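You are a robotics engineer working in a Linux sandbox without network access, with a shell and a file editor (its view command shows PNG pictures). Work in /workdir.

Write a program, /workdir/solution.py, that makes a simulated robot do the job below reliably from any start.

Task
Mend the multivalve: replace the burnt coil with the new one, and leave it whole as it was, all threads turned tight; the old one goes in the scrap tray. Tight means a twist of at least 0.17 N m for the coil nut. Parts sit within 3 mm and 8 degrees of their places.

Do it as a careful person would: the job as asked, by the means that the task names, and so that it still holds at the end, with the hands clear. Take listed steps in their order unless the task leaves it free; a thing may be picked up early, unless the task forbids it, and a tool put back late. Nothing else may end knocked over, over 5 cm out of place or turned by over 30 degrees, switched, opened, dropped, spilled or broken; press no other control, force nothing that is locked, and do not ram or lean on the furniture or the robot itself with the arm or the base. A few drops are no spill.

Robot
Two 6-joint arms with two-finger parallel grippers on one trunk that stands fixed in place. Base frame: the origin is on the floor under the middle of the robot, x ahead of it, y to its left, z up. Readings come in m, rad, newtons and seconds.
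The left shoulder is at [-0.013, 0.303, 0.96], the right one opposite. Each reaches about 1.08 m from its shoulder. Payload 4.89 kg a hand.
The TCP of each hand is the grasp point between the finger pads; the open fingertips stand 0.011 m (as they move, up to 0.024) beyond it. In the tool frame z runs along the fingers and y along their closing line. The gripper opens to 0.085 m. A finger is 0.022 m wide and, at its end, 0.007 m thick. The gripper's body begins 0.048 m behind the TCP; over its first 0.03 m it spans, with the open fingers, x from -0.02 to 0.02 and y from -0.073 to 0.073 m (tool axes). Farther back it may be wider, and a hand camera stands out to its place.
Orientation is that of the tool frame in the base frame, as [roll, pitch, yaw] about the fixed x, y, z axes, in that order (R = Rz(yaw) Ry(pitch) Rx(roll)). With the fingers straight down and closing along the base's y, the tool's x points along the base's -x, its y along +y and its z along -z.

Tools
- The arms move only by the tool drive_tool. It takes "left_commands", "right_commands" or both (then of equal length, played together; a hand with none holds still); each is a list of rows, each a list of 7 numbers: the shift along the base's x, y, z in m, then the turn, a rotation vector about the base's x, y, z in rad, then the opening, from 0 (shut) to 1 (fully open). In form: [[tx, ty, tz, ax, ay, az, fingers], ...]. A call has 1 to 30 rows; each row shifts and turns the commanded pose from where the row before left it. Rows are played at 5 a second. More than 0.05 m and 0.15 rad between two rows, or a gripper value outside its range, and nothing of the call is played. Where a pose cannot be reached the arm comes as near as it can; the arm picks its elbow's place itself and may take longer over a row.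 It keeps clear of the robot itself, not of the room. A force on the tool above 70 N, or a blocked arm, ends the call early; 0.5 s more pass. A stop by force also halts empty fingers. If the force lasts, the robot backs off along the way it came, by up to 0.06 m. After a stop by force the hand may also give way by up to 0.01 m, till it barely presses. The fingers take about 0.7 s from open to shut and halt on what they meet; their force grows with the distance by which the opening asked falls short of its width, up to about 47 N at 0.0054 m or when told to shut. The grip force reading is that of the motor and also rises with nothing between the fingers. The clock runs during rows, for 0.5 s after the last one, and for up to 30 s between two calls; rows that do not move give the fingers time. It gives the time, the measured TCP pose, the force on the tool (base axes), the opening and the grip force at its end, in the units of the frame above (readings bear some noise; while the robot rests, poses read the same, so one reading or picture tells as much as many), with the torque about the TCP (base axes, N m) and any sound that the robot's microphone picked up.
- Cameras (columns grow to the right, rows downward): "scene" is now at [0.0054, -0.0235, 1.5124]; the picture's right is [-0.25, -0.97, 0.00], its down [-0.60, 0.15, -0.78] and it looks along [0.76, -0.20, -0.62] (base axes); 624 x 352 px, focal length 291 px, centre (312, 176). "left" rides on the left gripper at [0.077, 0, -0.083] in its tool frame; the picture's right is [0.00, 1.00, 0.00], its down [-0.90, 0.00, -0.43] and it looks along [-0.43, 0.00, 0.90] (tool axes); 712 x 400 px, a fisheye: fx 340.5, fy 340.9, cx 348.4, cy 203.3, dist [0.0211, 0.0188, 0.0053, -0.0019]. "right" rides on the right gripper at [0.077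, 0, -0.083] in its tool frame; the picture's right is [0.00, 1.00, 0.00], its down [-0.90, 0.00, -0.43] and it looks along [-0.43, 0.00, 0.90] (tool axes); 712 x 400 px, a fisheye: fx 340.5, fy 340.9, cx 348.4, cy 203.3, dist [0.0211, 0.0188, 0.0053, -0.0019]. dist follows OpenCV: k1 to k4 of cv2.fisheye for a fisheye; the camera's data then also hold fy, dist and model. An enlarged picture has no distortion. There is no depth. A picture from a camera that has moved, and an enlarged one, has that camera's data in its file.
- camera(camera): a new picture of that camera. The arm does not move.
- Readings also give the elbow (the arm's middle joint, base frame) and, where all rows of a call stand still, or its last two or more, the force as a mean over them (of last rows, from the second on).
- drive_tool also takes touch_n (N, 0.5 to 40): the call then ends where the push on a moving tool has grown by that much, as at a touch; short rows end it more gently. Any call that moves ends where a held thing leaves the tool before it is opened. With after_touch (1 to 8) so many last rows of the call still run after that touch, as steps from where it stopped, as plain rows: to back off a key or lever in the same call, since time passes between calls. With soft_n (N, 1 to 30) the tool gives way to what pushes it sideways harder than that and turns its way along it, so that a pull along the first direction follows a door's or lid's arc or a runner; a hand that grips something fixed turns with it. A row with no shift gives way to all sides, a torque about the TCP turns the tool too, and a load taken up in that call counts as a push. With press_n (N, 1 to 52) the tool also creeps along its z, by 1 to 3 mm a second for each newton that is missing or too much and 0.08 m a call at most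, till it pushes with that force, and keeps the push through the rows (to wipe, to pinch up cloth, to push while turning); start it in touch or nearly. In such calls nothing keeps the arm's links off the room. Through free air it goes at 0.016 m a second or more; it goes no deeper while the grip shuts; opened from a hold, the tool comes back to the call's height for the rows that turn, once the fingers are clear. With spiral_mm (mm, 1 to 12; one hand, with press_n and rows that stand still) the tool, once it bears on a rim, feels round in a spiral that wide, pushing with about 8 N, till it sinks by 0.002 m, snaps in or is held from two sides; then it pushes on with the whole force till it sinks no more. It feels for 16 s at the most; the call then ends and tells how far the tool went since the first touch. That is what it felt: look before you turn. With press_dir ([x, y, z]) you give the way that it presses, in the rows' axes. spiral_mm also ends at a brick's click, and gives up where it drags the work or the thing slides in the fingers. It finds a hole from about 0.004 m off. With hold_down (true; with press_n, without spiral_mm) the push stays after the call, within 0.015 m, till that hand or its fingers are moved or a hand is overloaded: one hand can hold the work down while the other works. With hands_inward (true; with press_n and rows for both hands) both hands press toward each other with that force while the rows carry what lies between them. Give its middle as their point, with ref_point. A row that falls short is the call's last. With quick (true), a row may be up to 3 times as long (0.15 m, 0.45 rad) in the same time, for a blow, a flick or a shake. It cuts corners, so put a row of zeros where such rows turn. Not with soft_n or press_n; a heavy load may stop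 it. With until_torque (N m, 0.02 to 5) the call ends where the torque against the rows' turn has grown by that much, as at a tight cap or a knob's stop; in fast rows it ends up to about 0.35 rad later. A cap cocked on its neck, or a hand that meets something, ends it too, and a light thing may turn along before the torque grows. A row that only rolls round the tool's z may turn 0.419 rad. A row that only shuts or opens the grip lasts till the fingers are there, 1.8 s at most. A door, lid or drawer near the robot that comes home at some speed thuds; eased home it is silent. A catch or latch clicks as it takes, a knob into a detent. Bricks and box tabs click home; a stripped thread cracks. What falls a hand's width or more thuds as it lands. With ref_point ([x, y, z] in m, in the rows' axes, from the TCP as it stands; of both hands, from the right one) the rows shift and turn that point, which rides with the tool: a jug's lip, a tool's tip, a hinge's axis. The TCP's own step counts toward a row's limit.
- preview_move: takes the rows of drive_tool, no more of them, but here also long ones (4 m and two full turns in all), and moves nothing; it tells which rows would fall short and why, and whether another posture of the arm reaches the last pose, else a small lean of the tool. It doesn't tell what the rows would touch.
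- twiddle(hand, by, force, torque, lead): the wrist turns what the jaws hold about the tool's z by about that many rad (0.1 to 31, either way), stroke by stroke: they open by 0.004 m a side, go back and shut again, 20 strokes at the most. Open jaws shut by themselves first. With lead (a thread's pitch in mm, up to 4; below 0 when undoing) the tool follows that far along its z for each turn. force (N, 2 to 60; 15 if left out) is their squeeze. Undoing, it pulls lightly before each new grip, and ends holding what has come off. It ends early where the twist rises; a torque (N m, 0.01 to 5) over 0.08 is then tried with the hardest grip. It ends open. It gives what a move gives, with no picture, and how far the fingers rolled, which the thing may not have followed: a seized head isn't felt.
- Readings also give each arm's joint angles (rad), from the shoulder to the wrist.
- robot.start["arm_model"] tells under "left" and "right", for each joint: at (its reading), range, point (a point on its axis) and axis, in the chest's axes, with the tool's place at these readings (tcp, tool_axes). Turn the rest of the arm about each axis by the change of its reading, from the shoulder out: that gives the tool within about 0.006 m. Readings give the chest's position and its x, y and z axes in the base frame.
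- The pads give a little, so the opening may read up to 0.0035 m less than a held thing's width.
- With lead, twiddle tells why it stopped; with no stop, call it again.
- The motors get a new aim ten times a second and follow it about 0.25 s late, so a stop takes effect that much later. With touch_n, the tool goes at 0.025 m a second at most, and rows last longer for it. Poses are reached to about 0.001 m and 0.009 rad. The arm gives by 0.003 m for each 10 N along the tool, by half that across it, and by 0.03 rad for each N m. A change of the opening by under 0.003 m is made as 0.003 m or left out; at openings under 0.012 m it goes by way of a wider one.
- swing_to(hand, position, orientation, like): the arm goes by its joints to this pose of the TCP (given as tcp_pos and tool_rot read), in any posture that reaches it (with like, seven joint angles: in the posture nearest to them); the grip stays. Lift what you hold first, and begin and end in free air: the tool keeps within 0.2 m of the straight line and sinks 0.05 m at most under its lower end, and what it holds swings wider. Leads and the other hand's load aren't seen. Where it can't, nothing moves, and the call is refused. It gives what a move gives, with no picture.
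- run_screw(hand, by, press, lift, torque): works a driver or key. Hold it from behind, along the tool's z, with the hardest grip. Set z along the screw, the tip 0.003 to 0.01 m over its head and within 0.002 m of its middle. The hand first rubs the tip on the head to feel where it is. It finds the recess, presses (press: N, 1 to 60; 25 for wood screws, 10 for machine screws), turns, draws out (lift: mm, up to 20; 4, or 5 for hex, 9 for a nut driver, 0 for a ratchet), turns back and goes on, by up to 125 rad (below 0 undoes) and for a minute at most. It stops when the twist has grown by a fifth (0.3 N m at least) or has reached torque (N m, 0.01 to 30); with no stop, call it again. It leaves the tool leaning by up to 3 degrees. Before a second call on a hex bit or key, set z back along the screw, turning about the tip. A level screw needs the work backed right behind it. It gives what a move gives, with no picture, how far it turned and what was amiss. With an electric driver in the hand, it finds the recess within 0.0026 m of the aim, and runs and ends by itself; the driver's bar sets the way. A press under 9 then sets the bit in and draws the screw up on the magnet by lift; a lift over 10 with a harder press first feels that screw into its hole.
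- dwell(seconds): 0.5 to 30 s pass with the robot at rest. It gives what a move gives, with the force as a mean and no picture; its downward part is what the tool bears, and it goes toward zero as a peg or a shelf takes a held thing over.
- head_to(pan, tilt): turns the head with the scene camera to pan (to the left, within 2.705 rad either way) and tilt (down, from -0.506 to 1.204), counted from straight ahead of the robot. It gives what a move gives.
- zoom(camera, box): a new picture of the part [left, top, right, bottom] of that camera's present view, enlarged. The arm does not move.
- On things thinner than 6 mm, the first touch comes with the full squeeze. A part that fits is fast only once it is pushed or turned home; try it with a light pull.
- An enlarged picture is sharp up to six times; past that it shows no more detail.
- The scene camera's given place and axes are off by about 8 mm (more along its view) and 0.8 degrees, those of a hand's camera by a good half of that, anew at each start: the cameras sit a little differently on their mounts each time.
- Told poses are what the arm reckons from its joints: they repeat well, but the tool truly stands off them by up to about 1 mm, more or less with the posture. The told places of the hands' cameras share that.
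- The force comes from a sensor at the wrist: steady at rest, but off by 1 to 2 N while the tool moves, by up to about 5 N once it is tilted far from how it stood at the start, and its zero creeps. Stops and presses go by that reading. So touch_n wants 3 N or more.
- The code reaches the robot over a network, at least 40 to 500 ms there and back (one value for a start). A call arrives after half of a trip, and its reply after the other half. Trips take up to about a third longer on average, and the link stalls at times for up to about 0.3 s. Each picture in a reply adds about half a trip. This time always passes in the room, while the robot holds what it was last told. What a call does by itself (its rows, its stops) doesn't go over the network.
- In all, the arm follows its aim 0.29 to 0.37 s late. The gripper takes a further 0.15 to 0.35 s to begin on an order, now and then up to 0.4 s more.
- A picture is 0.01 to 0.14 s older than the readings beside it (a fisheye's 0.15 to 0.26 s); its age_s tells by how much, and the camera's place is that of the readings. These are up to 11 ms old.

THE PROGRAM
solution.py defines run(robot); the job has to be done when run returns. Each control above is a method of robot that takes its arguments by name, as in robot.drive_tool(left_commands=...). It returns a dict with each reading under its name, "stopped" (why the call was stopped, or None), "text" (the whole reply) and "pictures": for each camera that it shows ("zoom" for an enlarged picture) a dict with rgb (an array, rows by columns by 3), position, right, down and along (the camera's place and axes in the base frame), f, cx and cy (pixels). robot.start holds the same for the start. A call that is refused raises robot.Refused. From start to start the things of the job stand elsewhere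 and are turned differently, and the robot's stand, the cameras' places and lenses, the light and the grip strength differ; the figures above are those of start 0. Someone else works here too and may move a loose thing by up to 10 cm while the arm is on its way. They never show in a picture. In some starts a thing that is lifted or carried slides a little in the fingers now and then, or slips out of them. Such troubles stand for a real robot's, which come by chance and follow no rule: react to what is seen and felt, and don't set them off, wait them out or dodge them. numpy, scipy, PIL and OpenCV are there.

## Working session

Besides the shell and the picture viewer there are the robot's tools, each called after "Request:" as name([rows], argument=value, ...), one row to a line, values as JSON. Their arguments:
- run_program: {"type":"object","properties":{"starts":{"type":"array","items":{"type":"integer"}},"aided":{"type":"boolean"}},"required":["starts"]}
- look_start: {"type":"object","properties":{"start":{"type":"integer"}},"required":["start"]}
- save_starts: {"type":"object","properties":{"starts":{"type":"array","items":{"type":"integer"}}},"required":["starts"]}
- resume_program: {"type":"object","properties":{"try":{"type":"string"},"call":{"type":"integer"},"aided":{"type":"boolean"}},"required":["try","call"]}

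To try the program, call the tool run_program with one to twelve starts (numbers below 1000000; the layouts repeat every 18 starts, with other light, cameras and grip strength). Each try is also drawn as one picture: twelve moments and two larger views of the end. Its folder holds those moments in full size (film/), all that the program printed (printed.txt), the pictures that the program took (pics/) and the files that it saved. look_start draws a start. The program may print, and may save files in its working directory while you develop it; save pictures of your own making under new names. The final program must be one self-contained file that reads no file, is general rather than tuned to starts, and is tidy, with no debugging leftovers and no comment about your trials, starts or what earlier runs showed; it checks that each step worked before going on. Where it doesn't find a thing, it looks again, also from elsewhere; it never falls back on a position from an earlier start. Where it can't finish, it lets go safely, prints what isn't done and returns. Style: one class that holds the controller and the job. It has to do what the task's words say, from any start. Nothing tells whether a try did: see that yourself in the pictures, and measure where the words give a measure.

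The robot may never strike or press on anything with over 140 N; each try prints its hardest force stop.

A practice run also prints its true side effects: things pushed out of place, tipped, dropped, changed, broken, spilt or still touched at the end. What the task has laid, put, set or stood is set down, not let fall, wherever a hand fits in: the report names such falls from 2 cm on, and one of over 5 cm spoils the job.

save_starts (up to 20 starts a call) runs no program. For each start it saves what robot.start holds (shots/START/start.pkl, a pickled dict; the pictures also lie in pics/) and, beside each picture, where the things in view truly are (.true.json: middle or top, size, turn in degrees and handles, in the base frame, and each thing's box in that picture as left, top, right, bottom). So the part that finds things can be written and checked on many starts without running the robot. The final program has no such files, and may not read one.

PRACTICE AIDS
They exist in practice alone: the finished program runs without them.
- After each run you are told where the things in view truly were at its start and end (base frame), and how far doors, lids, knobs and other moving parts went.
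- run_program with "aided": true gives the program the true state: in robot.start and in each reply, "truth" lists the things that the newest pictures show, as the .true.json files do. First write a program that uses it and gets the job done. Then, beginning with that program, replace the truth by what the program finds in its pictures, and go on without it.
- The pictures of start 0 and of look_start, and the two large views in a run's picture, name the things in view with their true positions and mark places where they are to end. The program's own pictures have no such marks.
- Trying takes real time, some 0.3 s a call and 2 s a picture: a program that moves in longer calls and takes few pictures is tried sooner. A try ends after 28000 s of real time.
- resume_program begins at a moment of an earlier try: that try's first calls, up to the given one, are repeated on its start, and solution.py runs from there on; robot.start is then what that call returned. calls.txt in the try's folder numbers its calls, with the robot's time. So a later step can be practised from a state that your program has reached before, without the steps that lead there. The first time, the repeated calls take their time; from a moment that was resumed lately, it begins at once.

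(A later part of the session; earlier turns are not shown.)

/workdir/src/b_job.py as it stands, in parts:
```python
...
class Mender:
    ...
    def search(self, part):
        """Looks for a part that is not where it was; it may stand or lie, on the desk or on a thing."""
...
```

Request:
run_program(starts=[2,7,8,9,10,11,12,13,14,15,16,17], aided=true)

```text
start 2: the program ran to its end; ended at 784 s after 383 calls; force stops 0; side effects: none; picture: runs/014_start2/film.png
truly, at the start (base frame, m): coil middle [1.018, 0.132, 0.771], turned 167.0 degrees; sealing collar middle [0.864, 0.213, 0.858], turned -51.0 degrees; coil nut middle [0.864, 0.213, 0.869], turned -51.0 degrees; housing lid middle [0.874, 0.2, 0.858], turned -51.0 degrees; burnt coil middle [0.864, 0.213, 0.839], turned -51.0 degrees; scrap top [0.823, 0.404, 0.76], turned -48.0 degrees; next turn key middle [0.585, 0.457, 0.783], slid to -0.0 (shut 0.0, open 0.003); back turn key middle [0.556, 0.493, 0.783], slid to -0.0 (shut 0.0, open 0.003); turn call box middle [0.574, 0.471, 0.768], turned -51.0 degrees
truly, at the end (base frame, m): coil middle [0.863, 0.213, 0.839], turned 148.0 degrees; sealing collar middle [0.863, 0.214, 0.858], turned -51.0 degrees; coil nut middle [0.863, 0.213, 0.869], turned 126.0 degrees; housing lid middle [0.874, 0.2, 0.858], turned -50.0 degrees; burnt coil middle [0.831, 0.41, 0.775], turned -127.0 degrees; scrap top [0.823, 0.404, 0.76], turned -48.0 degrees; multivalve middle [0.874, 0.2, 0.813], turned -51.0 degrees; duster middle [0.702, 0.285, 0.767], its own corners [[0.702, 0.351, 0.759], [0.692, 0.347, 0.764], [0.674, 0.351, 0.765], [0.698, 0.352, 0.777]], 29% lying open; scrap tray middle [0.823, 0.404, 0.768], turned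 -48.0 degrees; leaflet middle [1.188, 0.398, 0.888], turned -54.0 degrees; quotation sheet middle [1.203, -0.073, 0.988], its own corners [[1.171, 0.106, 0.987], [1.023, -0.044, 0.988], [1.235, -0.252, 0.988], [1.382, -0.102, 0.988]], 100% lying open
truly, parts that move: next turn key slides from 0 (shut) to 3 (open) mm: -0 at the start, -0 to -0 on the way, -0 at the end; back turn key slides from 0 (shut) to 3 (open) mm: -0 at the start, -0 to -0 on the way, -0 at the end; till cash key slides from 0 (shut) to 3 (open) mm: -0 at the start, -0 to -0 on the way, -0 at the end; till total key slides from 0 (shut) to 3 (open) mm: -0 at the start, -0 to -0 on the way, -0 at the end; till void key slides from 0 (shut) to 3 (open) mm: -0 at the start, -0 to -0 on the way, -0 at the end
The multivalve is mended.

start 7: the program ran to its end; ended at 748 s after 361 calls; force stops 0; side effects: none; picture: runs/014_start7/film.png
truly, at the start (base frame, m): coil middle [0.78, -0.442, 0.772], turned -77.0 degrees; housing lid middle [0.812, -0.303, 0.859], turned -86.0 degrees; scrap top [0.888, -0.107, 0.761], turned -83.0 degrees; next turn key middle [0.725, 0.074, 0.784], slid to -0.0 (shut 0.0, open 0.003); back turn key middle [0.722, 0.12, 0.784], slid to -0.0 (shut 0.0, open 0.003); multivalve middle [0.812, -0.303, 0.814], turned -86.0 degrees; turn call box middle [0.724, 0.092, 0.769], turned -86.0 degrees; quotation sheet middle [0.92, -0.717, 0.989], its own corners [[0.998, -0.552, 0.988], [0.791, -0.588, 0.989], [0.842, -0.881, 0.989], [1.049, -0.845, 0.989]], 100% lying open
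truly, at the end (base frame, m): coil middle [0.81, -0.286, 0.84], turned -42.0 degrees; sealing collar middle [0.81, -0.286, 0.859], turned -86.0 degrees; coil nut middle [0.81, -0.286, 0.87], turned 103.0 degrees; housing lid middle [0.812, -0.303, 0.859], turned -85.0 degrees; burnt coil middle [0.885, -0.105, 0.776], turned -165.0 degrees; scrap top [0.888, -0.107, 0.761], turned -83.0 degrees; multivalve middle [0.812, -0.303, 0.814], turned -86.0 degrees; duster middle [0.72, -0.134, 0.768], its own corners [[0.759, -0.08, 0.76], [0.748, -0.077, 0.765], [0.735, -0.064, 0.766], [0.756, -0.078, 0.778]], 29% lying open; scrap tray middle [0.888, -0.107, 0.769], turned -83.0 degrees; quotation sheet middle [0.92, -0.717, 0.989], its own corners [[0.998, -0.552, 0.988], [0.791, -0.588, 0.989], [0.842, -0.881, 0.989], [1.049, -0.845, 0.989]], 100% lying open
truly, parts that move: next turn key slides from 0 (shut) to 3 (open) mm: -0 at the start, -0 to -0 on the way, -0 at the end; back turn key slides from 0 (shut) to 3 (open) mm: -0 at the start, -0 to -0 on the way, -0 at the end; till cash key slides from 0 (shut) to 3 (open) mm: -0 at the start, -0 to -0 on the way, -0 at the end; till total key slides from 0 (shut) to 3 (open) mm: -0 at the start, -0 to -0 on the way, -0 at the end; till void key slides from 0 (shut) to 3 (open) mm: -0 at the start, -0 to -0 on the way, -0 at the end
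The multivalve is mended.

start 8: the program ran to its end; ended at 674 s after 388 calls; force stops 0; side effects: none; picture: runs/014_start8/film.png
truly, at the start (base frame, m): coil middle [0.829, 0.233, 0.773], turned -69.0 degrees; sealing collar middle [0.698, 0.403, 0.86], turned -48.0 degrees; coil nut middle [0.698, 0.403, 0.871], turned -48.0 degrees; housing lid middle [0.709, 0.391, 0.86], turned -48.0 degrees; burnt coil middle [0.698, 0.403, 0.841], turned -48.0 degrees; scrap top [0.649, 0.592, 0.762], turned -45.0 degrees; next turn key middle [0.409, 0.633, 0.785], slid to -0.0 (shut 0.0, open 0.003); back turn key middle [0.378, 0.668, 0.785], slid to -0.0 (shut 0.0, open 0.003); turn call box middle [0.397, 0.647, 0.77], turned -48.0 degrees; bulb kit box middle [0.531, 0.782, 0.793], turned -43.0 degrees; oil filter box middle [0.436, 0.871, 0.808], turned -54.0 degrees; coin middle [0.273, 0.772, 0.763], turned -138.0 degrees; coin middle [0.287, 0.798, 0.763], turned -138.0 degrees; duster middle [0.533, 0.467, 0.769], its own corners [[0.53, 0.533, 0.761], [0.52, 0.529, 0.766], [0.502, 0.531, 0.767], [0.527, 0.533, 0.779]], 29% lying open; scrap tray middle [0.649, 0.592, 0.77], turned -45.0 degrees; till cash key middle [0.642, 0.861, 0.811], slid to -0.0 (shut 0.0, open 0.003)
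truly, at the end (base frame, m): coil middle [0.697, 0.403, 0.841], turned -56.0 degrees; sealing collar middle [0.698, 0.402, 0.86], turned -48.0 degrees; coil nut middle [0.698, 0.403, 0.871], turned 53.0 degrees; housing lid middle [0.709, 0.39, 0.86], turned -46.0 degrees; burnt coil middle [0.647, 0.59, 0.777], turned -33.0 degrees; scrap top [0.649, 0.592, 0.762], turned -45.0 degrees; multivalve middle [0.709, 0.39, 0.815], turned -48.0 degrees; duster middle [0.533, 0.467, 0.769], its own corners [[0.53, 0.533, 0.761], [0.52, 0.529, 0.766], [0.502, 0.531, 0.767], [0.527, 0.533, 0.779]], 29% lying open; scrap tray middle [0.649, 0.592, 0.77], turned -45.0 degrees; quotation sheet middle [1.051, 0.133, 0.99], its own corners [[1.01, 0.31, 0.99], [0.87, 0.154, 0.99], [1.091, -0.044, 0.99], [1.231, 0.112, 0.99]], 100% lying open
truly, parts that move: next turn key slides from 0 (shut) to 3 (open) mm: -0 at the start, -0 to -0 on the way, -0 at the end; back turn key slides from 0 (shut) to 3 (open) mm: -0 at the start, -0 to -0 on the way, -0 at the end; till cash key slides from 0 (shut) to 3 (open) mm: -0 at the start, -0 to -0 on the way, -0 at the end; till total key slides from 0 (shut) to 3 (open) mm: -0 at the start, -0 to -0 on the way, -0 at the end; till void key slides from 0 (shut) to 3 (open) mm: -0 at the start, -0 to -0 on the way, -0 at the end; till no sale key slides from 0 (shut) to 3 (open) mm: -0 at the start, -0 to -0 on the way, -0 at the end
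The multivalve is mended.

start 9: the program ran to its end; ended at 650 s after 384 calls; force stops 0; side effects: none; picture: runs/014_start9/film.png
truly, at the start (base frame, m): coil middle [0.959, 0.087, 0.767], turned 68.0 degrees; coil nut middle [0.884, 0.235, 0.865], turned -46.0 degrees; housing lid middle [0.896, 0.223, 0.854], turned -46.0 degrees; burnt coil middle [0.884, 0.235, 0.835], turned -46.0 degrees; scrap top [0.829, 0.422, 0.756], turned -43.0 degrees; next turn key middle [0.588, 0.457, 0.779], slid to -0.0 (shut 0.0, open 0.003); back turn key middle [0.556, 0.49, 0.779], slid to -0.0 (shut 0.0, open 0.003); turn call box middle [0.575, 0.47, 0.764], turned -46.0 degrees; bulb kit box middle [0.705, 0.609, 0.797], turned 48.0 degrees; oil filter box middle [0.608, 0.695, 0.802], turned -52.0 degrees; coin middle [0.448, 0.591, 0.757], turned -136.0 degrees; coin middle [0.461, 0.617, 0.757], turned -136.0 degrees; coin middle [0.419, 0.597, 0.757], turned -136.0 degrees; coin dish middle [0.437, 0.614, 0.761], turned -136.0 degrees; duster middle [0.717, 0.294, 0.764], its own corners [[0.712, 0.36, 0.755], [0.702, 0.355, 0.761], [0.684, 0.357, 0.762], [0.709, 0.36, 0.773]], 29% lying open; scrap tray middle [0.829, 0.422, 0.765], turned -43.0 degrees
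truly, at the end (base frame, m): coil middle [0.884, 0.235, 0.835], turned 76.0 degrees; sealing collar middle [0.884, 0.235, 0.855], turned -46.0 degrees; coil nut middle [0.884, 0.235, 0.865], turned 131.0 degrees; housing lid middle [0.896, 0.223, 0.854], turned -45.0 degrees; burnt coil middle [0.83, 0.423, 0.771], turned 106.0 degrees; scrap top [0.829, 0.422, 0.756], turned -43.0 degrees; multivalve middle [0.896, 0.223, 0.809], turned -46.0 degrees; duster middle [0.717, 0.294, 0.764], its own corners [[0.712, 0.36, 0.755], [0.702, 0.355, 0.761], [0.684, 0.357, 0.762], [0.709, 0.36, 0.773]], 29% lying open; scrap tray middle [0.829, 0.422, 0.765], turned -43.0 degrees
truly, parts that move: next turn key slides from 0 (shut) to 3 (open) mm: -0 at the start, -0 to -0 on the way, -0 at the end; back turn key slides from 0 (shut) to 3 (open) mm: -0 at the start, -0 to -0 on the way, -0 at the end; till cash key slides from 0 (shut) to 3 (open) mm: -0 at the start, -0 to -0 on the way, -0 at the end; till total key slides from 0 (shut) to 3 (open) mm: -0 at the start, -0 to -0 on the way, -0 at the end; till void key slides from 0 (shut) to 3 (open) mm: -0 at the start, -0 to -0 on the way, -0 at the end
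The multivalve is mended.

start 10: the program ran to its end; ended at 562 s after 292 calls; force stops 0; side effects: none; picture: runs/014_start10/film.png
truly, at the start (base frame, m): coil middle [0.915, 0.285, 0.779], turned 77.0 degrees; sealing collar middle [0.747, 0.333, 0.867], turned -47.0 degrees; coil nut middle [0.747, 0.333, 0.878], turned 178.0 degrees; housing lid middle [0.759, 0.321, 0.866], turned -47.0 degrees; burnt coil middle [0.747, 0.333, 0.847], turned -47.0 degrees; scrap top [0.695, 0.521, 0.768], turned -44.0 degrees; back turn key middle [0.424, 0.593, 0.791], slid to -0.0 (shut 0.0, open 0.003); next turn key middle [0.455, 0.56, 0.791], slid to -0.0 (shut 0.0, open 0.003); turn call box middle [0.443, 0.573, 0.776], turned -47.0 degrees; bulb kit box middle [0.575, 0.709, 0.799], turned -42.0 degrees; oil filter box middle [0.479, 0.798, 0.814], turned -53.0 degrees; coin middle [0.317, 0.697, 0.769], turned -137.0 degrees; coin middle [0.331, 0.723, 0.769], turned -137.0 degrees
truly, at the end (base frame, m): coil middle [0.915, 0.285, 0.779], turned 77.0 degrees; sealing collar middle [0.699, 0.187, 0.769], turned -60.0 degrees; coil nut middle [0.639, 0.246, 0.77], turned -56.0 degrees; housing lid middle [0.864, 0.515, 0.804], turned -36.0 degrees; burnt coil middle [0.747, 0.332, 0.847], turned -43.0 degrees; scrap top [0.695, 0.521, 0.768], turned -44.0 degrees; multivalve middle [0.759, 0.321, 0.821], turned -47.0 degrees; duster middle [0.581, 0.395, 0.776], its own corners [[0.578, 0.461, 0.767], [0.568, 0.456, 0.773], [0.549, 0.459, 0.774], [0.574, 0.461, 0.785]], 29% lying open; scrap tray middle [0.695, 0.521, 0.777], turned -44.0 degrees; next turn key middle [0.455, 0.56, 0.791], slid to -0.0 (shut 0.0, open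 0.003); turn call box middle [0.443, 0.573, 0.776], turned -47.0 degrees; back turn key middle [0.424, 0.593, 0.791], slid to -0.0 (shut 0.0, open 0.003)
truly, parts that move: back turn key slides from 0 (shut) to 3 (open) mm: -0 at the start, -0 to -0 on the way, -0 at the end; next turn key slides from 0 (shut) to 3 (open) mm: -0 at the start, -0 to -0 on the way, -0 at the end; till cash key slides from 0 (shut) to 3 (open) mm: -0 at the start, -0 to -0 on the way, -0 at the end; till total key slides from 0 (shut) to 3 (open) mm: -0 at the start, -0 to -0 on the way, -0 at the end; till void key slides from 0 (shut) to 3 (open) mm: -0 at the start, -0 to -0 on the way, -0 at the end; till no sale key slides from 0 (shut) to 3 (open) mm: -0 at the start, -0 to -0 on the way, -0 at the end
Trying again to put the burnt coil in the scrap tray: the burnt coil slipped out of the fingers
Trying again to put the burnt coil in the scrap tray: no steady view of the burnt coil
Trying again to put the burnt coil in the scrap tray: the hand met something above the burnt coil
Trying again to put the burnt coil in the scrap tray: the hand met something above the burnt coil
Trying again to put the burnt coil in the scrap tray: the hand met something above the burnt coil
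Trying again to put the burnt coil in the scrap tray: the hand met something above the burnt coil
Trying again to put the burnt coil in the scrap tray: the hand met something above the burnt coil
Stopped: could not put the burnt coil in the scrap tray. Not done: put the burnt coil in the scrap tray; fit the new coil; fit the collar; start the nut on its thread; tighten the nut; press the lid on

start 11: the program ran to its end; ended at 652 s after 364 calls; force stops 0; side effects: none; picture: runs/014_start11/film.png
truly, at the start (base frame, m): coil middle [0.886, 0.262, 0.766], turned -129.0 degrees; sealing collar middle [0.702, 0.38, 0.854], turned -48.0 degrees; coil nut middle [0.702, 0.38, 0.864], turned -48.0 degrees; housing lid middle [0.713, 0.367, 0.854], turned -48.0 degrees; burnt coil middle [0.702, 0.38, 0.834], turned -48.0 degrees; scrap top [0.654, 0.569, 0.755], turned -45.0 degrees; next turn key middle [0.415, 0.613, 0.778], slid to -0.0 (shut 0.0, open 0.003); back turn key middle [0.384, 0.647, 0.778], slid to -0.0 (shut 0.0, open 0.003); turn call box middle [0.403, 0.626, 0.763], turned -48.0 degrees; duster middle [0.538, 0.445, 0.763], its own corners [[0.535, 0.511, 0.754], [0.525, 0.507, 0.76], [0.507, 0.51, 0.761], [0.532, 0.512, 0.772]], 29% lying open
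truly, at the end (base frame, m): coil middle [0.701, 0.38, 0.834], turned -120.0 degrees; sealing collar middle [0.702, 0.38, 0.854], turned -49.0 degrees; coil nut middle [0.702, 0.38, 0.864], turned 122.0 degrees; housing lid middle [0.713, 0.367, 0.854], turned -47.0 degrees; burnt coil middle [0.655, 0.569, 0.77], turned 60.0 degrees; scrap top [0.654, 0.569, 0.755], turned -45.0 degrees; multivalve middle [0.713, 0.367, 0.808], turned -48.0 degrees; duster middle [0.538, 0.445, 0.763], its own corners [[0.535, 0.511, 0.754], [0.525, 0.507, 0.76], [0.507, 0.51, 0.761], [0.532, 0.512, 0.772]], 29% lying open; scrap tray middle [0.654, 0.569, 0.764], turned -45.0 degrees; quotation sheet middle [1.052, 0.106, 0.984], its own corners [[1.013, 0.284, 0.983], [0.871, 0.129, 0.984], [1.091, -0.072, 0.984], [1.232, 0.084, 0.984]], 100% lying open; leaflet middle [1.032, 0.584, 0.884], turned -50.0 degrees
truly, parts that move: next turn key slides from 0 (shut) to 3 (open) mm: -0 at the start, -0 to -0 on the way, -0 at the end; back turn key slides from 0 (shut) to 3 (open) mm: -0 at the start, -0 to -0 on the way, -0 at the end; till cash key slides from 0 (shut) to 3 (open) mm: -0 at the start, -0 to -0 on the way, -0 at the end; till total key slides from 0 (shut) to 3 (open) mm: -0 at the start, -0 to -0 on the way, -0 at the end; till void key slides from 0 (shut) to 3 (open) mm: -0 at the start, -0 to -0 on the way, -0 at the end; till no sale key slides from 0 (shut) to 3 (open) mm: -0 at the start, -0 to -0 on the way, -0 at the end
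The multivalve is mended.

start 12: the program ran to its end; ended at 652 s after 365 calls; force stops 0; side effects: none; picture: runs/014_start12/film.png
truly, at the start (base frame, m): coil middle [0.796, 0.08, 0.768], turned 165.0 degrees; sealing collar middle [0.858, 0.231, 0.856], turned -49.0 degrees; coil nut middle [0.858, 0.231, 0.867], turned -119.0 degrees; housing lid middle [0.87, 0.219, 0.856], turned -49.0 degrees; burnt coil middle [0.858, 0.231, 0.836], turned -49.0 degrees; scrap top [0.813, 0.421, 0.757], turned -46.0 degrees; next turn key middle [0.574, 0.468, 0.78], slid to -0.0 (shut 0.0, open 0.003); back turn key middle [0.544, 0.503, 0.78], slid to -0.0 (shut 0.0, open 0.003); turn call box middle [0.562, 0.481, 0.765], turned -49.0 degrees; coin middle [0.441, 0.61, 0.759], turned -139.0 degrees; duster middle [0.695, 0.299, 0.765], its own corners [[0.693, 0.365, 0.756], [0.683, 0.361, 0.762], [0.665, 0.364, 0.763], [0.69, 0.365, 0.774]], 29% lying open; coin middle [0.412, 0.616, 0.759], turned -139.0 degrees; coin middle [0.456, 0.635, 0.759], turned -139.0 degrees; coin dish middle [0.431, 0.633, 0.763], turned -139.0 degrees; bulb kit box middle [0.699, 0.613, 0.788], turned -44.0 degrees; oil filter box middle [0.606, 0.705, 0.803], turned -55.0 degrees
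truly, at the end (base frame, m): coil middle [0.859, 0.231, 0.836], turned 176.0 degrees; sealing collar middle [0.859, 0.231, 0.856], turned -49.0 degrees; coil nut middle [0.858, 0.231, 0.866], turned 129.0 degrees; housing lid middle [0.87, 0.219, 0.856], turned -49.0 degrees; burnt coil middle [0.809, 0.421, 0.772], turned 80.0 degrees; scrap top [0.813, 0.421, 0.757], turned -46.0 degrees; multivalve middle [0.87, 0.219, 0.81], turned -49.0 degrees; duster middle [0.695, 0.299, 0.765], its own corners [[0.693, 0.365, 0.756], [0.683, 0.361, 0.762], [0.665, 0.364, 0.763], [0.69, 0.365, 0.774]], 29% lying open; scrap tray middle [0.813, 0.421, 0.766], turned -46.0 degrees; quotation sheet middle [1.205, -0.046, 0.986], its own corners [[1.168, 0.132, 0.985], [1.025, -0.022, 0.986], [1.242, -0.224, 0.986], [1.385, -0.071, 0.986]], 100% lying open
truly, parts that move: next turn key slides from 0 (shut) to 3 (open) mm: -0 at the start, -0 to -0 on the way, -0 at the end; back turn key slides from 0 (shut) to 3 (open) mm: -0 at the start, -0 to -0 on the way, -0 at the end; till cash key slides from 0 (shut) to 3 (open) mm: -0 at the start, -0 to -0 on the way, -0 at the end; till total key slides from 0 (shut) to 3 (open) mm: -0 at the start, -0 to -0 on the way, -0 at the end; till void key slides from 0 (shut) to 3 (open) mm: -0 at the start, -0 to -0 on the way, -0 at the end; till no sale key slides from 0 (shut) to 3 (open) mm: -0 at the start, -0 to -0 on the way, -0 at the end
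The multivalve is mended.

start 13: the program ran to its end; ended at 633 s after 346 calls; force stops 0; side effects: none; picture: runs/014_start13/film.png
truly, at the start (base frame, m): coil middle [0.927, -0.363, 0.767], turned -161.0 degrees; sealing collar middle [0.8, -0.299, 0.855], turned -87.0 degrees; coil nut middle [0.8, -0.299, 0.867], turned 54.0 degrees; housing lid middle [0.801, -0.316, 0.854], turned -87.0 degrees; burnt coil middle [0.8, -0.299, 0.835], turned -87.0 degrees; scrap top [0.88, -0.121, 0.756], turned -84.0 degrees; next turn key middle [0.719, 0.062, 0.779], slid to -0.0 (shut 0.0, open 0.003); back turn key middle [0.716, 0.108, 0.779], slid to -0.0 (shut 0.0, open 0.003)
truly, at the end (base frame, m): coil middle [0.8, -0.299, 0.835], turned -156.0 degrees; sealing collar middle [0.799, -0.299, 0.855], turned -87.0 degrees; coil nut middle [0.8, -0.299, 0.865], turned 5.0 degrees; housing lid middle [0.801, -0.316, 0.854], turned -85.0 degrees; burnt coil middle [0.879, -0.127, 0.771], turned -167.0 degrees; scrap top [0.88, -0.121, 0.756], turned -84.0 degrees; multivalve middle [0.801, -0.316, 0.809], turned -87.0 degrees; duster middle [0.711, -0.146, 0.764], its own corners [[0.75, -0.092, 0.755], [0.74, -0.09, 0.761], [0.727, -0.076, 0.761], [0.748, -0.09, 0.773]], 29% lying open; scrap tray middle [0.88, -0.121, 0.765], turned -84.0 degrees; quotation sheet middle [0.905, -0.731, 0.984], its own corners [[0.984, -0.567, 0.984], [0.777, -0.601, 0.984], [0.825, -0.894, 0.984], [1.032, -0.86, 0.984]], 100% lying open; leaflet middle [1.186, -0.284, 0.885], turned -79.0 degrees
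truly, parts that move: next turn key slides from 0 (shut) to 3 (open) mm: -0 at the start, -0 to -0 on the way, -0 at the end; back turn key slides from 0 (shut) to 3 (open) mm: -0 at the start, -0 to -0 on the way, -0 at the end; till cash key slides from 0 (shut) to 3 (open) mm: -0 at the start, -0 to -0 on the way, -0 at the end; till total key slides from 0 (shut) to 3 (open) mm: -0 at the start, -0 to -0 on the way, -0 at the end
The multivalve is mended.

start 14: the program ran to its end; ended at 571 s after 353 calls; force stops 0; side effects: none; picture: runs/014_start14/film.png
truly, at the start (base frame, m): coil middle [0.913, 0.142, 0.784], turned -142.0 degrees; sealing collar middle [0.865, 0.309, 0.871], turned -40.0 degrees; coil nut middle [0.865, 0.309, 0.882], turned -40.0 degrees; housing lid middle [0.878, 0.298, 0.871], turned -40.0 degrees; burnt coil middle [0.865, 0.309, 0.852], turned -40.0 degrees; scrap top [0.789, 0.488, 0.773], turned -37.0 degrees; back turn key middle [0.51, 0.525, 0.796], slid to -0.0 (shut 0.0, open 0.003); next turn key middle [0.546, 0.496, 0.796], slid to -0.0 (shut 0.0, open 0.003); turn call box middle [0.532, 0.507, 0.781], turned -40.0 degrees; bulb kit box middle [0.646, 0.66, 0.814], turned 54.0 degrees; coin middle [0.391, 0.614, 0.774], turned -130.0 degrees; coin middle [0.402, 0.641, 0.774], turned -130.0 degrees; oil filter box middle [0.539, 0.735, 0.819], turned -46.0 degrees; coin middle [0.362, 0.616, 0.774], turned -130.0 degrees; coin dish middle [0.378, 0.635, 0.778], turned -130.0 degrees; duster middle [0.692, 0.348, 0.781], its own corners [[0.68, 0.413, 0.772], [0.671, 0.408, 0.777], [0.652, 0.408, 0.778], [0.677, 0.413, 0.79]], 29% lying open
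truly, at the end (base frame, m): coil middle [0.864, 0.308, 0.852], turned -165.0 degrees; sealing collar middle [0.864, 0.308, 0.871], turned -43.0 degrees; coil nut middle [0.864, 0.308, 0.887], turned -118.0 degrees; housing lid middle [0.953, 0.463, 0.809], turned -29.0 degrees; burnt coil middle [0.788, 0.488, 0.788], turned -70.0 degrees; scrap top [0.789, 0.488, 0.773], turned -37.0 degrees; multivalve middle [0.877, 0.298, 0.826], turned -39.0 degrees; duster middle [0.692, 0.348, 0.781], its own corners [[0.68, 0.413, 0.772], [0.671, 0.408, 0.777], [0.652, 0.408, 0.778], [0.677, 0.413, 0.79]], 29% lying open; scrap tray middle [0.789, 0.488, 0.781], turned -37.0 degrees; next turn key middle [0.546, 0.496, 0.796], slid to -0.0 (shut 0.0, open 0.003); turn call box middle [0.532, 0.507, 0.781], turned -40.0 degrees; back turn key middle [0.51, 0.525, 0.796], slid to -0.0 (shut 0.0, open 0.003)
truly, parts that move: back turn key slides from 0 (shut) to 3 (open) mm: -0 at the start, -0 to -0 on the way, -0 at the end; next turn key slides from 0 (shut) to 3 (open) mm: -0 at the start, -0 to -0 on the way, -0 at the end; till cash key slides from 0 (shut) to 3 (open) mm: -0 at the start, -0 to -0 on the way, -0 at the end; till total key slides from 0 (shut) to 3 (open) mm: -0 at the start, -0 to -0 on the way, -0 at the end; till void key slides from 0 (shut) to 3 (open) mm: -0 at the start, -0 to -0 on the way, -0 at the end; till no sale key slides from 0 (shut) to 3 (open) mm: -0 at the start, -0 to -0 on the way, -0 at the end
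Trying again to start the nut on its thread: the nut slipped out of the fingers
Trying again to start the nut on its thread: it sits askew
Trying again to start the nut on its thread: the arm fell short of a pose
Trying again to start the nut on its thread: the arm fell short of a pose
Trying again to start the nut on its thread: the arm fell short of a pose
Trying again to start the nut on its thread: the arm fell short of a pose
Trying again to start the nut on its thread: the arm fell short of a pose
Stopped: could not start the nut on its thread. Not done: start the nut on its thread; tighten the nut; press the lid on

start 15: the program ran to its end; ended at 682 s after 409 calls; force stops 0; side effects: none; picture: runs/014_start15/film.png
truly, at the start (base frame, m): coil middle [0.969, 0.049, 0.779], turned 120.0 degrees; housing lid middle [0.827, 0.223, 0.866], turned -50.0 degrees; burnt coil middle [0.816, 0.236, 0.847], turned -50.0 degrees; scrap top [0.775, 0.426, 0.768], turned -47.0 degrees; next turn key middle [0.537, 0.479, 0.791], slid to -0.0 (shut 0.0, open 0.003); back turn key middle [0.507, 0.514, 0.791], slid to -0.0 (shut 0.0, open 0.003); turn call box middle [0.525, 0.492, 0.776], turned -50.0 degrees; bulb kit box middle [0.665, 0.621, 0.799], turned -45.0 degrees; oil filter box middle [0.575, 0.715, 0.814], turned -56.0 degrees
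truly, at the end (base frame, m): coil middle [0.816, 0.236, 0.847], turned 132.0 degrees; sealing collar middle [0.816, 0.235, 0.867], turned -51.0 degrees; coil nut middle [0.816, 0.236, 0.877], turned 129.0 degrees; housing lid middle [0.827, 0.223, 0.866], turned -49.0 degrees; burnt coil middle [0.777, 0.428, 0.783], turned -101.0 degrees; scrap top [0.775, 0.426, 0.768], turned -47.0 degrees; multivalve middle [0.827, 0.223, 0.821], turned -50.0 degrees; duster middle [0.654, 0.307, 0.776], its own corners [[0.654, 0.373, 0.767], [0.643, 0.369, 0.773], [0.625, 0.372, 0.774], [0.65, 0.373, 0.785]], 29% lying open; scrap tray middle [0.775, 0.426, 0.777], turned -47.0 degrees; leaflet middle [1.113, 0.434, 0.897], turned -49.0 degrees; quotation sheet middle [1.156, -0.05, 0.997], its own corners [[1.123, 0.129, 0.996], [0.976, -0.021, 0.997], [1.189, -0.229, 0.996], [1.336, -0.079, 0.996]], 100% lying open
truly, parts that move: next turn key slides from 0 (shut) to 3 (open) mm: -0 at the start, -0 to -0 on the way, -0 at the end; back turn key slides from 0 (shut) to 3 (open) mm: -0 at the start, -0 to -0 on the way, -0 at the end; till cash key slides from 0 (shut) to 3 (open) mm: -0 at the start, -0 to -0 on the way, -0 at the end; till total key slides from 0 (shut) to 3 (open) mm: -0 at the start, -0 to -0 on the way, -0 at the end; till void key slides from 0 (shut) to 3 (open) mm: -0 at the start, -0 to -0 on the way, -0 at the end; till no sale key slides from 0 (shut) to 3 (open) mm: -0 at the start, -0 to -0 on the way, -0 at the end
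The multivalve is mended.

start 16: the program ran to its end; ended at 615 s after 345 calls; force stops 0; side effects: none; picture: runs/014_start16/film.png
truly, at the start (base frame, m): coil middle [0.921, 0.105, 0.782], turned 49.0 degrees; sealing collar middle [0.83, 0.306, 0.87], turned -40.0 degrees; coil nut middle [0.83, 0.306, 0.882], turned 46.0 degrees; housing lid middle [0.843, 0.295, 0.87], turned -40.0 degrees; burnt coil middle [0.83, 0.306, 0.85], turned -40.0 degrees; scrap top [0.755, 0.486, 0.771], turned -37.0 degrees; next turn key middle [0.512, 0.494, 0.794], slid to -0.0 (shut 0.0, open 0.003); back turn key middle [0.477, 0.524, 0.794], slid to -0.0 (shut 0.0, open 0.003); turn call box middle [0.498, 0.506, 0.779], turned -40.0 degrees; duster middle [0.658, 0.347, 0.779], its own corners [[0.646, 0.412, 0.77], [0.637, 0.406, 0.776], [0.618, 0.406, 0.777], [0.643, 0.412, 0.788]], 29% lying open; bulb kit box middle [0.612, 0.658, 0.802], turned -35.0 degrees
truly, at the end (base frame, m): coil middle [0.831, 0.306, 0.85], turned 63.0 degrees; sealing collar middle [0.83, 0.306, 0.87], turned -38.0 degrees; coil nut middle [0.83, 0.306, 0.88], turned 12.0 degrees; housing lid middle [0.843, 0.295, 0.87], turned -38.0 degrees; burnt coil middle [0.758, 0.489, 0.786], turned 91.0 degrees; scrap top [0.755, 0.486, 0.771], turned -37.0 degrees; multivalve middle [0.843, 0.295, 0.824], turned -40.0 degrees; duster middle [0.658, 0.347, 0.779], its own corners [[0.646, 0.412, 0.77], [0.637, 0.406, 0.776], [0.618, 0.406, 0.777], [0.643, 0.412, 0.788]], 29% lying open; scrap tray middle [0.755, 0.486, 0.78], turned -37.0 degrees; leaflet middle [1.101, 0.549, 0.9], turned -43.0 degrees; quotation sheet middle [1.217, 0.087, 1.0], its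 own corners [[1.152, 0.257, 0.999], [1.035, 0.083, 1.0], [1.282, -0.083, 1.0], [1.399, 0.092, 1.0]], 100% lying open
truly, parts that move: next turn key slides from 0 (shut) to 3 (open) mm: -0 at the start, -0 to -0 on the way, -0 at the end; back turn key slides from 0 (shut) to 3 (open) mm: -0 at the start, -0 to -0 on the way, -0 at the end; till cash key slides from 0 (shut) to 3 (open) mm: -0 at the start, -0 to -0 on the way, -0 at the end; till total key slides from 0 (shut) to 3 (open) mm: -0 at the start, -0 to -0 on the way, -0 at the end; till void key slides from 0 (shut) to 3 (open) mm: -0 at the start, -0 to -0 on the way, -0 at the end; till no sale key slides from 0 (shut) to 3 (open) mm: -0 at the start, -0 to -0 on the way, -0 at the end
The multivalve is mended.

start 17: the program ran to its end; ended at 114 s after 67 calls; force stops 0; side effects: none; picture: runs/014_start17/film.png
truly, at the start (base frame, m): coil middle [0.656, 0.215, 0.783], turned 178.0 degrees; sealing collar middle [0.708, 0.347, 0.87], turned -52.0 degrees; coil nut middle [0.708, 0.347, 0.881], turned -52.0 degrees; housing lid middle [0.719, 0.334, 0.87], turned -52.0 degrees; burnt coil middle [0.708, 0.347, 0.851], turned -52.0 degrees; scrap top [0.671, 0.539, 0.772], turned -49.0 degrees; next turn key middle [0.435, 0.596, 0.795], slid to -0.0 (shut 0.0, open 0.003); back turn key middle [0.406, 0.632, 0.795], slid to -0.0 (shut 0.0, open 0.003); turn call box middle [0.423, 0.61, 0.78], turned -52.0 degrees; duster middle [0.548, 0.422, 0.779], its own corners [[0.549, 0.488, 0.771], [0.539, 0.484, 0.776], [0.521, 0.488, 0.777], [0.546, 0.489, 0.789]], 29% lying open
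truly, at the end (base frame, m): coil middle [0.656, 0.215, 0.783], turned 178.0 degrees; sealing collar middle [0.708, 0.347, 0.87], turned -52.0 degrees; coil nut middle [0.708, 0.347, 0.881], turned -52.0 degrees; housing lid middle [0.719, 0.334, 0.871], turned -52.0 degrees; burnt coil middle [0.708, 0.347, 0.851], turned -52.0 degrees; scrap top [0.671, 0.539, 0.772], turned -49.0 degrees; leaflet middle [1.014, 0.526, 0.9], turned -58.0 degrees; delivery note middle [1.179, 0.246, 1.0], its own corners [[1.185, 0.35, 1.0], [1.074, 0.252, 1.0], [1.172, 0.141, 1.0], [1.283, 0.239, 1.0]], 100% lying open; multivalve middle [0.719, 0.334, 0.825], turned -52.0 degrees; quotation sheet middle [1.043, 0.055, 1.0], its own corners [[1.014, 0.234, 1.0], [0.864, 0.087, 1.0], [1.072, -0.125, 1.0], [1.221, 0.022, 1.0]], 100% lying open; scrap tray middle [0.671, 0.539, 0.78], turned -49.0 degrees; pen middle [1.082, -0.013, 1.005], turned -107.0 degrees
truly, parts that move: next turn key slides from 0 (shut) to 3 (open) mm: -0 at the start, -0 to -0 on the way, -0 at the end; back turn key slides from 0 (shut) to 3 (open) mm: -0 at the start, -0 to -0 on the way, -0 at the end
Trying again to take the lid off: the lid slipped out of the fingers
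Stopped: the place is out of reach. Not done: take the lid off; find the post; take the nut off; take the collar off; put the burnt coil in the scrap tray; fit the new coil; fit the collar; start the nut on its thread; tighten the nut; press the lid on
```

```bash
cd /workdir; grep -H MOVED runs/014*/log.txt | cut -c1-150; echo; awk '/^PARK lid/,0' runs/014_start17/log.txt | cut -c1-330 | head -32; echo ------; awk '/^SCRAP/,0' runs/014_start10/log.txt | cut -c1-330 | sed -n 7,40p
```

```text
runs/014_start14/log.txt:  MOVED coil [0.913, 0.142, 0.784] -> [0.836, 0.174, 0.784] tilt 0
runs/014_start8/log.txt:  MOVED sealing collar [0.574, 0.33, 0.762] -> [0.582, 0.272, 0.762] tilt 0

PARK lid t=50
PLAN_GRASP lid t=50
  yaw-heading 0.00 lean 0.00
      53.6 n2 [0.0 0.0 0.0] at [719.4 334.6 955.1] [0.072 -0.003] F [0.2 0.1 -0.1] Mz 0.00 w 45.6 g 0 
      54.8 n2 [0.0 0.0 6.3] at [719.5 334.7 961.1] [0.072 -0.003] F [0.4 0.1 0.0] Mz -0.01 w 45.6 g 0 
      55.9 n2 [-0.2 0.4 0.3] at [719.5 334.7 961.1] [0.072 -0.000] F [0.2 -0.5 -0.2] Mz -0.01 w 45.6 g 0 
      56.9 n2 [-0.2 0.4 0.3] at [718.8 335.6 962.3] [0.072 -0.000] F [-0.1 -0.3 -0.2] Mz -0.01 w 45.6 g 0 
    see#13 lid 0.46 [719.1 334.9 901.7] d [-0.2 -0.2 0.1] ax [0.009 0.004 1.000] ERR [0.1 0.9 -0.3] tilt 0 yaw -52.0 0.4s
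GRASP lid t=57
      58.6 n2 [0.3 -0.7 0.0] at [719.4 334.8 962.3] [0.081 0.003] F [-0.2 -0.1 0.0] Mz -0.03 w 45.6 g 0 
      61.5 n11 [-0.3 0.1 -40.8] at [719.3 335.2 921.6] [0.081 0.005] F [0.2 -0.1 0.5] Mz 0.02 w 45.6 g 0 {'touch_n': 5}
      62.6 n2 [-0.2 -0.3 -0.1] at [719.3 335.3 921.4] [0.072 -0.002] F [0.2 0.4 0.7] Mz 0.00 w 45.6 g 0 
      63.7 n2 [-0.2 -0.4 0.1] at [718.4 334.2 921.4] [0.081 -0.005] F [-0.1 0.0 0.0] Mz 0.03 w 45.6 g 0 
      65.2 n2 [0.0 0.0 0.0] at [718.5 334.3 921.4] [0.081 -0.005] F [0.5 1.3 0.1] Mz 0.03 w 29.3 g 39 
      68.3 n12 [0.0 0.0 25.0] at [718.5 334.3 946.6] [0.081 -0.005] F [0.4 0.2 -2.1] Mz -0.03 w 29.3 g 39  heard: pop
      STOP stopped in row 5 (left hand): the held thing left the tool; the commanded pose is now the measured one 
      72.5 n2 [0.0 0.0 0.0] at [718.7 334.4 980.5] [0.081 -0.005] F [0.5 0.2 -0.5] Mz -0.02 w 46.4 g 0 
SEARCH lid t=72
      74.2 n5 [0.0 0.0 106.9] at [718.7 334.4 1087.7] [0.081 -0.005] F [0.3 -0.2 0.0] Mz -0.01 w 46.4 g 0 
      75.5 n3 [30.5 2.3 -0.3] at [749.5 336.1 1086.7] [0.072 0.002] F [-0.4 0.6 0.3] Mz 0.00 w 46.4 g 0 
      76.6 n2 [-0.3 0.6 0.7] at [748.8 337.0 1087.9] [0.072 0.002] F [-0.5 0.6 -0.4] Mz 0.00 w 46.4 g 0 
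    wide#14
    see#15 lid 0.27 [982.0 387.9 873.2] d [16.8 2.0 -14.6] ax [0.894 0.442 0.074] ERR [263.0 53.9 -29.8] tilt 0 yaw -52.0 0.6s
      76.6 n7 [0.0 0.0 42.7] at [748.8 337.0 1087.9] [0.072 0.002] F [-0.5 0.6 -0.4] Mz 0.00 w 46.4 g 0 
  !! park Retry('the lid slipped out of the fingers')
PARK lid t=77
PLAN_GRASP lid t=77
  yaw-heading 0.35 lean 0.79
      84.0 n11 [220.7 44.7 0.0] at [969.3 381.9 1087.7] [0.463 0.780] F [0.8 1.2 0.9] Mz -0.14 w 46.4 g 0 
      86.1 n7 [0.2 -0.2 -160.5] at [969.7 382.0 927.3] [0.461 0.789] F [1.2 1.5 2.1] Mz -0.12 w 46.4 g 0 
      87.2 n2 [-0.2 -0.3 -0.1] at [969.7 382.1 927.6] [0.461 0.787] F [1.3 1.4 1.9] Mz -0.11 w 46.4 g 0 
    see#16 lid 0.30 [958.9 366.3 871.9] d [-23.2 -21.6 -1.2] ax [0.900 0.434 0.043] ERR [239.9 32.3 -31.1] tilt 0 yaw -52.0 0.3s
------
      272.9 n2 [-0.2 0.1 -14.3] at [747.5 333.3 906.4] [0.070 0.000] F [0.4 0.6 0.4] Mz 0.02 w 47.6 g 0 
      274.0 n2 [-0.4 -0.4 0.0] at [746.8 332.8 906.5] [0.070 0.003] F [0.7 0.2 0.0] Mz 0.02 w 47.6 g 0 
    see#30 burnt coil 0.41 [747.0 332.6 846.8] d [-0.1 -0.3 0.2] ax [0.002 0.004 1.000] ERR [-0.0 -0.4 -0.2] tilt 0 yaw -47.0 0.5s
GRASP burnt coil t=274
      277.9 n10 [0.2 -0.2 -39.9] at [746.7 332.9 866.4] [0.070 0.003] F [0.5 0.3 0.6] Mz 0.01 w 47.6 g 0 {'touch_n': 5}
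      279.1 n2 [0.3 -0.3 0.2] at [746.6 332.8 866.4] [0.070 -0.000] F [0.5 0.5 0.5] Mz 0.02 w 47.6 g 0 
      280.2 n2 [0.4 -0.2 0.2] at [747.9 332.4 866.4] [0.070 -0.000] F [0.4 0.8 0.8] Mz 0.01 w 47.6 g 0 
      282.1 n2 [0.0 0.0 0.0] at [747.8 332.5 866.3] [0.063 -0.002] F [0.3 1.1 0.9] Mz 0.02 w 32.0 g 39 
      STOP stopped in row 12 (left hand): the held thing left the tool; the commanded pose is now the measured one 
      288.9 n2 [0.0 0.0 0.0] at [747.4 333.1 894.4] [0.064 -0.000] F [0.5 0.5 -0.2] Mz -0.01 w 48.5 g 0 
SEARCH burnt coil t=289
      290.6 n4 [0.0 0.0 69.2] at [747.9 333.0 961.7] [0.064 0.000] F [0.8 0.7 -0.5] Mz 0.00 w 48.5 g 0 
      291.8 n2 [28.7 2.1 1.9] at [775.7 334.9 962.8] [0.072 0.000] F [0.5 0.5 -0.4] Mz -0.01 w 48.5 g 0 
      292.9 n2 [0.9 0.2 0.8] at [776.7 335.4 964.3] [0.072 -0.000] F [0.8 0.4 0.1] Mz 0.02 w 48.5 g 0 
    wide#31
    see#32 burnt coil 0.00 [740.6 371.1 778.6] d [0.0 0.0 0.0] ax [0.000 0.000 1.000] ERR [-6.4 38.1 -68.4] tilt 0 yaw -42.0 1.3s
    see#33 burnt coil 0.21 [725.4 258.9 736.9] d [14.8 -22.2 -41.7] ax [-0.718 -0.693 0.056] ERR [-21.6 -74.1 -110.1] tilt 0 yaw -42.0 1.3s
    see#34 burnt coil 0.00 [756.6 347.1 778.6] d [0.0 0.0 0.0] ax [0.000 0.000 1.000] ERR [9.6 14.1 -68.4] tilt 0 yaw -42.0 1.3s
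    see#35 burnt coil 0.24 [701.1 311.1 747.0] d [14.5 -6.0 -31.6] ax [0.998 -0.030 0.053] ERR [-45.9 -21.9 -100.0] tilt 0 yaw -42.0 1.4s
      314.2 n5 [0.0 0.0 99.3] at [777.0 335.7 1063.5] [0.072 0.000] F [0.3 0.4 -0.3] Mz 0.02 w 48.5 g 0 
      318.8 n19 [-33.3 27.2 0.1] at [743.4 362.2 1063.5] [1.660 -0.000] F [0.7 1.1 0.0] Mz 0.01 w 48.5 g 0 
      320.0 n2 [0.3 0.7 0.1] at [744.3 362.8 1063.4] [1.669 -0.000] F [0.5 0.7 0.2] Mz 0.02 w 48.5 g 0 
    wide#36
    see#37 burnt coil 0.00 [914.6 285.1 778.6] d [0.0 0.0 0.0] ax [0.000 0.000 1.000] ERR [167.6 -47.9 -68.4] tilt 0 yaw -42.0 1.0s
    see#38 burnt coil 0.48 [705.5 454.0 807.5] d [2.8 2.9 28.9] ax [0.682 0.699 0.214] ERR [-41.5 121.0 -39.5] tilt 0 yaw -42.0 1.1s
      320.0 n12 [0.0 0.0 25.0] at [744.3 362.8 1063.4] [1.669 -0.000] F [0.5 0.7 0.2] Mz 0.02 w 48.5 g 0 
  !! scrap Retry('the burnt coil slipped out of the fingers')
SCRAP  t=320
PLAN_GRASP burnt coil t=320
  yaw-heading 0.54 lean -0.49
      341.3 n13 [-32.3 97.9 0.0] at [711.6 461.2 1063.2] [0.805 -0.489] F [-1.1 2.3 -0.6] Mz 0.17 w 48.5 g 0 
      343.6 n8 [0.4 -0.5 -198.2] at [712.3 460.2 865.3] [0.796 -0.490] F [-1.4 2.7 -0.2] Mz 0.23 w 48.5 g 0 
      344.8 n2 [-0.3 0.5 -0.3] at [711.8 460.8 864.6] [0.796 -0.490] F [-1.1 2.6 -0.6] Mz 0.21 w 48.5 g 0 
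    see#39 burnt coil 0.39 [680.8 449.2 814.9] d [-24.7 -4.8 7.4] ax [0.695 0.714 0.081] ERR [-66.2 116.2 -32.1] tilt 0 yaw -42.0 0.5s
```

```bash
cd /workdir; awk '/^FIT nut/,0' runs/014_start14/log.txt | cut -c1-170 | grep -v '^      [0-9.]* n2 ' | head -62; grep -h 'see#' runs/014_start1[04]/log.txt runs/014_start17/log.txt | awk '{print}' | python3 -c "
import sys,re
for l in sys.stdin:
    m=re.search(r' d \[(.*?)\].*ERR \[(.*?)\]',l)
    if m:
        d=[float(x) for x in m[1].split()]; e=[float(x) for x in m[2].split()]
        if max(map(abs,e))<3 and max(map(abs,d))>1.5 and int(re.search(r'#(\d+)',l)[1])>13: print(l[:150].rstrip())
"
```

```text
FIT nut t=420
PLAN_GRASP nut t=420
  yaw-heading -0.00 lean 0.00
      422.2 n6 [-107.2 -86.2 0.0] at [757.5 222.2 932.4] [-0.096 0.000] F [-0.9 0.3 0.0] Mz 0.00 w 41.1 g 0 
      423.9 n5 [0.4 0.5 -98.6] at [757.7 222.2 833.9] [-0.094 -0.002] F [-0.9 -0.3 0.6] Mz 0.01 w 41.1 g 0 
    see#45 nut 0.53 [757.7 222.7 774.2] d [-0.1 0.0 0.2] ax [-0.004 -0.018 1.000] ERR [-0.3 -0.3 -0.8] tilt 0 yaw 5.0 0.3s
GRASP nut t=425
      430.4 n10 [0.1 0.2 -39.9] at [757.5 222.5 793.6] [-0.086 0.003] F [-0.3 -0.5 1.2] Mz 0.03 w 41.1 g 0 {'touch_n': 5}
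      436.1 n7 [0.0 0.0 25.0] at [758.0 223.8 818.6] [-0.095 -0.002] F [-0.6 -0.2 -0.5] Mz -0.02 w 24.5 g 37 
      STOP stopped in row 5 (left hand): the held thing left the tool; the commanded pose is now the measured one 
SEARCH nut t=440
      441.7 n3 [0.0 0.0 38.4] at [758.0 223.3 968.0] [-0.095 -0.005] F [-1.1 0.1 0.1] Mz -0.01 w 41.1 g 0 
    wide#46
    see#47 nut 0.42 [761.0 209.9 798.1] d [-4.9 2.5 23.7] ax [-0.169 0.061 0.984]  0.9s
      443.9 n5 [0.0 0.0 111.4] at [787.9 220.4 968.8] [-0.096 -0.005] F [-1.3 -0.6 0.4] Mz 0.00 w 40.8 g 0 
  !! fit Retry('the nut slipped out of the fingers')
FIT nut t=444
PLAN_GRASP nut t=444
  yaw-heading -0.24 lean 0.10
      447.4 n4 [-28.8 -9.9 0.0] at [758.6 210.7 968.7] [-0.344 0.103] F [-0.5 0.2 0.7] Mz -0.01 w 40.8 g 0 
      449.1 n5 [0.5 -0.2 -110.9] at [759.3 211.0 857.8] [-0.344 0.099] F [-1.5 0.0 1.5] Mz 0.02 w 40.8 g 0 
    see#48 nut 0.00 [761.0 209.9 798.1] d [0.0 0.0 0.0] ax [0.000 0.000 1.000]  0.3s
SEARCH nut t=450
      452.4 n5 [0.0 0.0 110.6] at [759.3 210.2 968.9] [-0.342 0.099] F [-0.6 -0.1 0.1] Mz -0.01 w 41.1 g 0 
      453.9 n4 [31.5 -3.5 -0.5] at [790.8 207.2 968.1] [-0.110 -0.007] F [-1.1 -0.2 0.5] Mz -0.01 w 40.8 g 0 
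    wide#49
    see#50 nut 0.36 [763.4 208.4 787.2] d [-1.6 0.5 12.8] ax [-0.149 0.026 0.988]  0.8s
PLAN_GRASP nut t=455
  yaw-heading -0.06 lean 0.10
      458.2 n3 [-29.6 2.4 0.0] at [760.8 208.6 968.7] [-0.166 0.103] F [-0.8 -0.5 -0.2] Mz 0.01 w 40.8 g 0 
      460.1 n6 [0.7 0.1 -121.8] at [762.1 208.8 846.3] [-0.177 0.101] F [-0.9 -0.1 0.9] Mz 0.02 w 40.8 g 0 
    see#51 nut 0.30 [765.8 207.5 775.2] d [2.4 -0.8 -12.0] ax [-0.174 0.069 0.982]  0.3s
PLAN_GRASP nut t=461
  yaw-heading -0.27 lean 0.10
      463.3 n4 [2.8 -0.2 0.0] at [764.7 208.1 847.6] [-0.376 0.096] F [-1.6 0.3 0.7] Mz 0.00 w 41.1 g 0 
    see#52 nut 0.29 [765.0 207.9 776.3] d [-0.7 0.4 1.1] ax [-0.153 0.085 0.985]  0.3s
GRASP nut t=466
      470.8 n10 [0.2 0.8 -39.1] at [763.2 208.7 795.7] [-0.386 0.101] F [-1.3 -0.2 1.1] Mz 0.01 w 40.8 g 0 {'touch_n': 5}
      474.6 n7 [0.0 0.0 25.0] at [762.8 209.0 821.0] [-0.386 0.101] F [-1.1 0.0 -0.1] Mz 0.01 w 24.8 g 37 
      476.4 n5 [0.0 0.0 109.2] at [763.3 208.8 930.8] [-0.386 0.101] F [-1.2 0.1 -0.8] Mz 0.00 w 24.8 g 37 
      484.6 n34 [101.0 99.3 -0.6] at [864.2 308.5 930.7] [2.530 -0.073] F [-1.3 -0.2 0.8] Mz -0.01 w 24.8 g 37 
    see#53 nut 0.33 [864.4 308.8 909.3] d [-0.4 0.8 -1.4] ax [-0.146 0.108 0.983] ERR [-0.6 -0.2 0.3] tilt 170 yaw -166.0 0.4s
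      487.7 n4 [3.6 -3.2 -7.3] at [867.6 305.4 922.7] [2.531 0.106] F [-0.4 -0.3 0.1] Mz -0.02 w 24.8 g 37 
LOWER  t=489
      STOP stopped in row 14 (left hand): the force on the to 
      493.2 n15 [0.0 0.0 -21.2] at [868.3 305.4 909.4] [2.532 0.101] F [-0.4 -0.1 0.3] Mz 0.00 w 24.8 g 37 {'touch_n': 5}
  short 0.1
      503.7 n40 [0.0 0.0 -1.0] at [864.2 308.5 908.3] [-2.474 0.089] F [14.9 -1.6 0.4] Mz 0.02 w 23.1 g 37 
RELEASE  t=504
      508.3 n7 [0.0 0.0 40.0] at [859.2 309.8 947.3] [-2.475 0.098] F [-1.0 0.1 0.0] Mz 0.02 w 37.1 g 0 
    see#54 nut 0.27 [863.9 308.0 887.9] d [2.7 1.5 0.6] ax [-0.009 0.006 1.000] ERR [-0.1 0.0 0.9] tilt 180 yaw -118.0 0.3s
SEARCH nut t=508
      516.4 n29 [32.1 -2.5 -0.8] at [890.8 307.5 968.9] [0.023 0.005] F [-1.4 0.4 0.3] Mz 0.00 w 37.1 g 0 
    wide#55
    see#56 nut 0.00 [875.2 332.5 774.4] d [0.0 0.0 0.0] ax [0.000 0.000 1.000] ERR [11.2 24.5 -112.6] tilt 180 yaw -118.0 0.8s
    see#57 nut 0.00 [859.2 270.5 774.4] d [0.0 0.0 0.0] ax [0.000 0.000 1.000] ERR [-4.8 -37.5 -112.6] tilt 180 yaw -118.0 0.8s
    see#58 nut 0.00 [877.2 292.5 774.4] d [0.0 0.0 0.0] ax [0.000 0.000 1.000] ERR [13.2 -15.5 -112.6] tilt 180 yaw -118.0 0.7s
    see#59 nut 0.00 [853.2 324.5 774.4] d [0.0 0.0 0.0] ax [0.000 0.000 1.000] ERR [-10.8 16.5 -112.6] tilt 180 yaw -118.0 0.8s
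      523.5 n5 [-5.0 0.7 100.5] at [886.2 307.3 1068.6] [0.032 -0.003] F [-1.0 0.4 0.3] Mz 0.00 w 37.1 g 0 
      528.0 n19 [-26.7 29.1 -0.2] at [860.2 336.6 1068.6] [1.625 0.000] F [-0.8 0.2 0.1] Mz 0.02 w 37.1 g 0 
    wide#60
    see#61 nut 0.00 [837.8 276.1 809.2] d [0.0 0.0 0.0] ax [0.000 0.000 1.000] ERR [-26.2 -31.9 -77.8] tilt 180 yaw -118.0 0.8s
    see#16 nut 0.51 [746.9 332.7 877.6] d [-11.8 12.3 1.0] ax [0.004 -0.003 1.000] ERR [-0.1 -0.3 -0.4] tilt 0 yaw 178.0 0.3s
    see#16 nut 0.48 [865.1 307.9 881.1] d [-12.8 10.7 -0.3] ax [0.004 -0.006 1.000] ERR [0.1 -1.1 -0.9] tilt 0 yaw -40.0 0.3s
    see#54 nut 0.27 [863.9 308.0 887.9] d [2.7 1.5 0.6] ax [-0.009 0.006 1.000] ERR [-0.1 0.0 0.9] tilt 180 yaw -118.0 0.3s
```

```bash
cd /workdir; python3 dev/show.py /tmp/a.png 4 350 014_start14:45,52,53,54 014_start10:38,39 014_start17:15,16 014_start8:38,39,40,27
```

```text
(no output)
```

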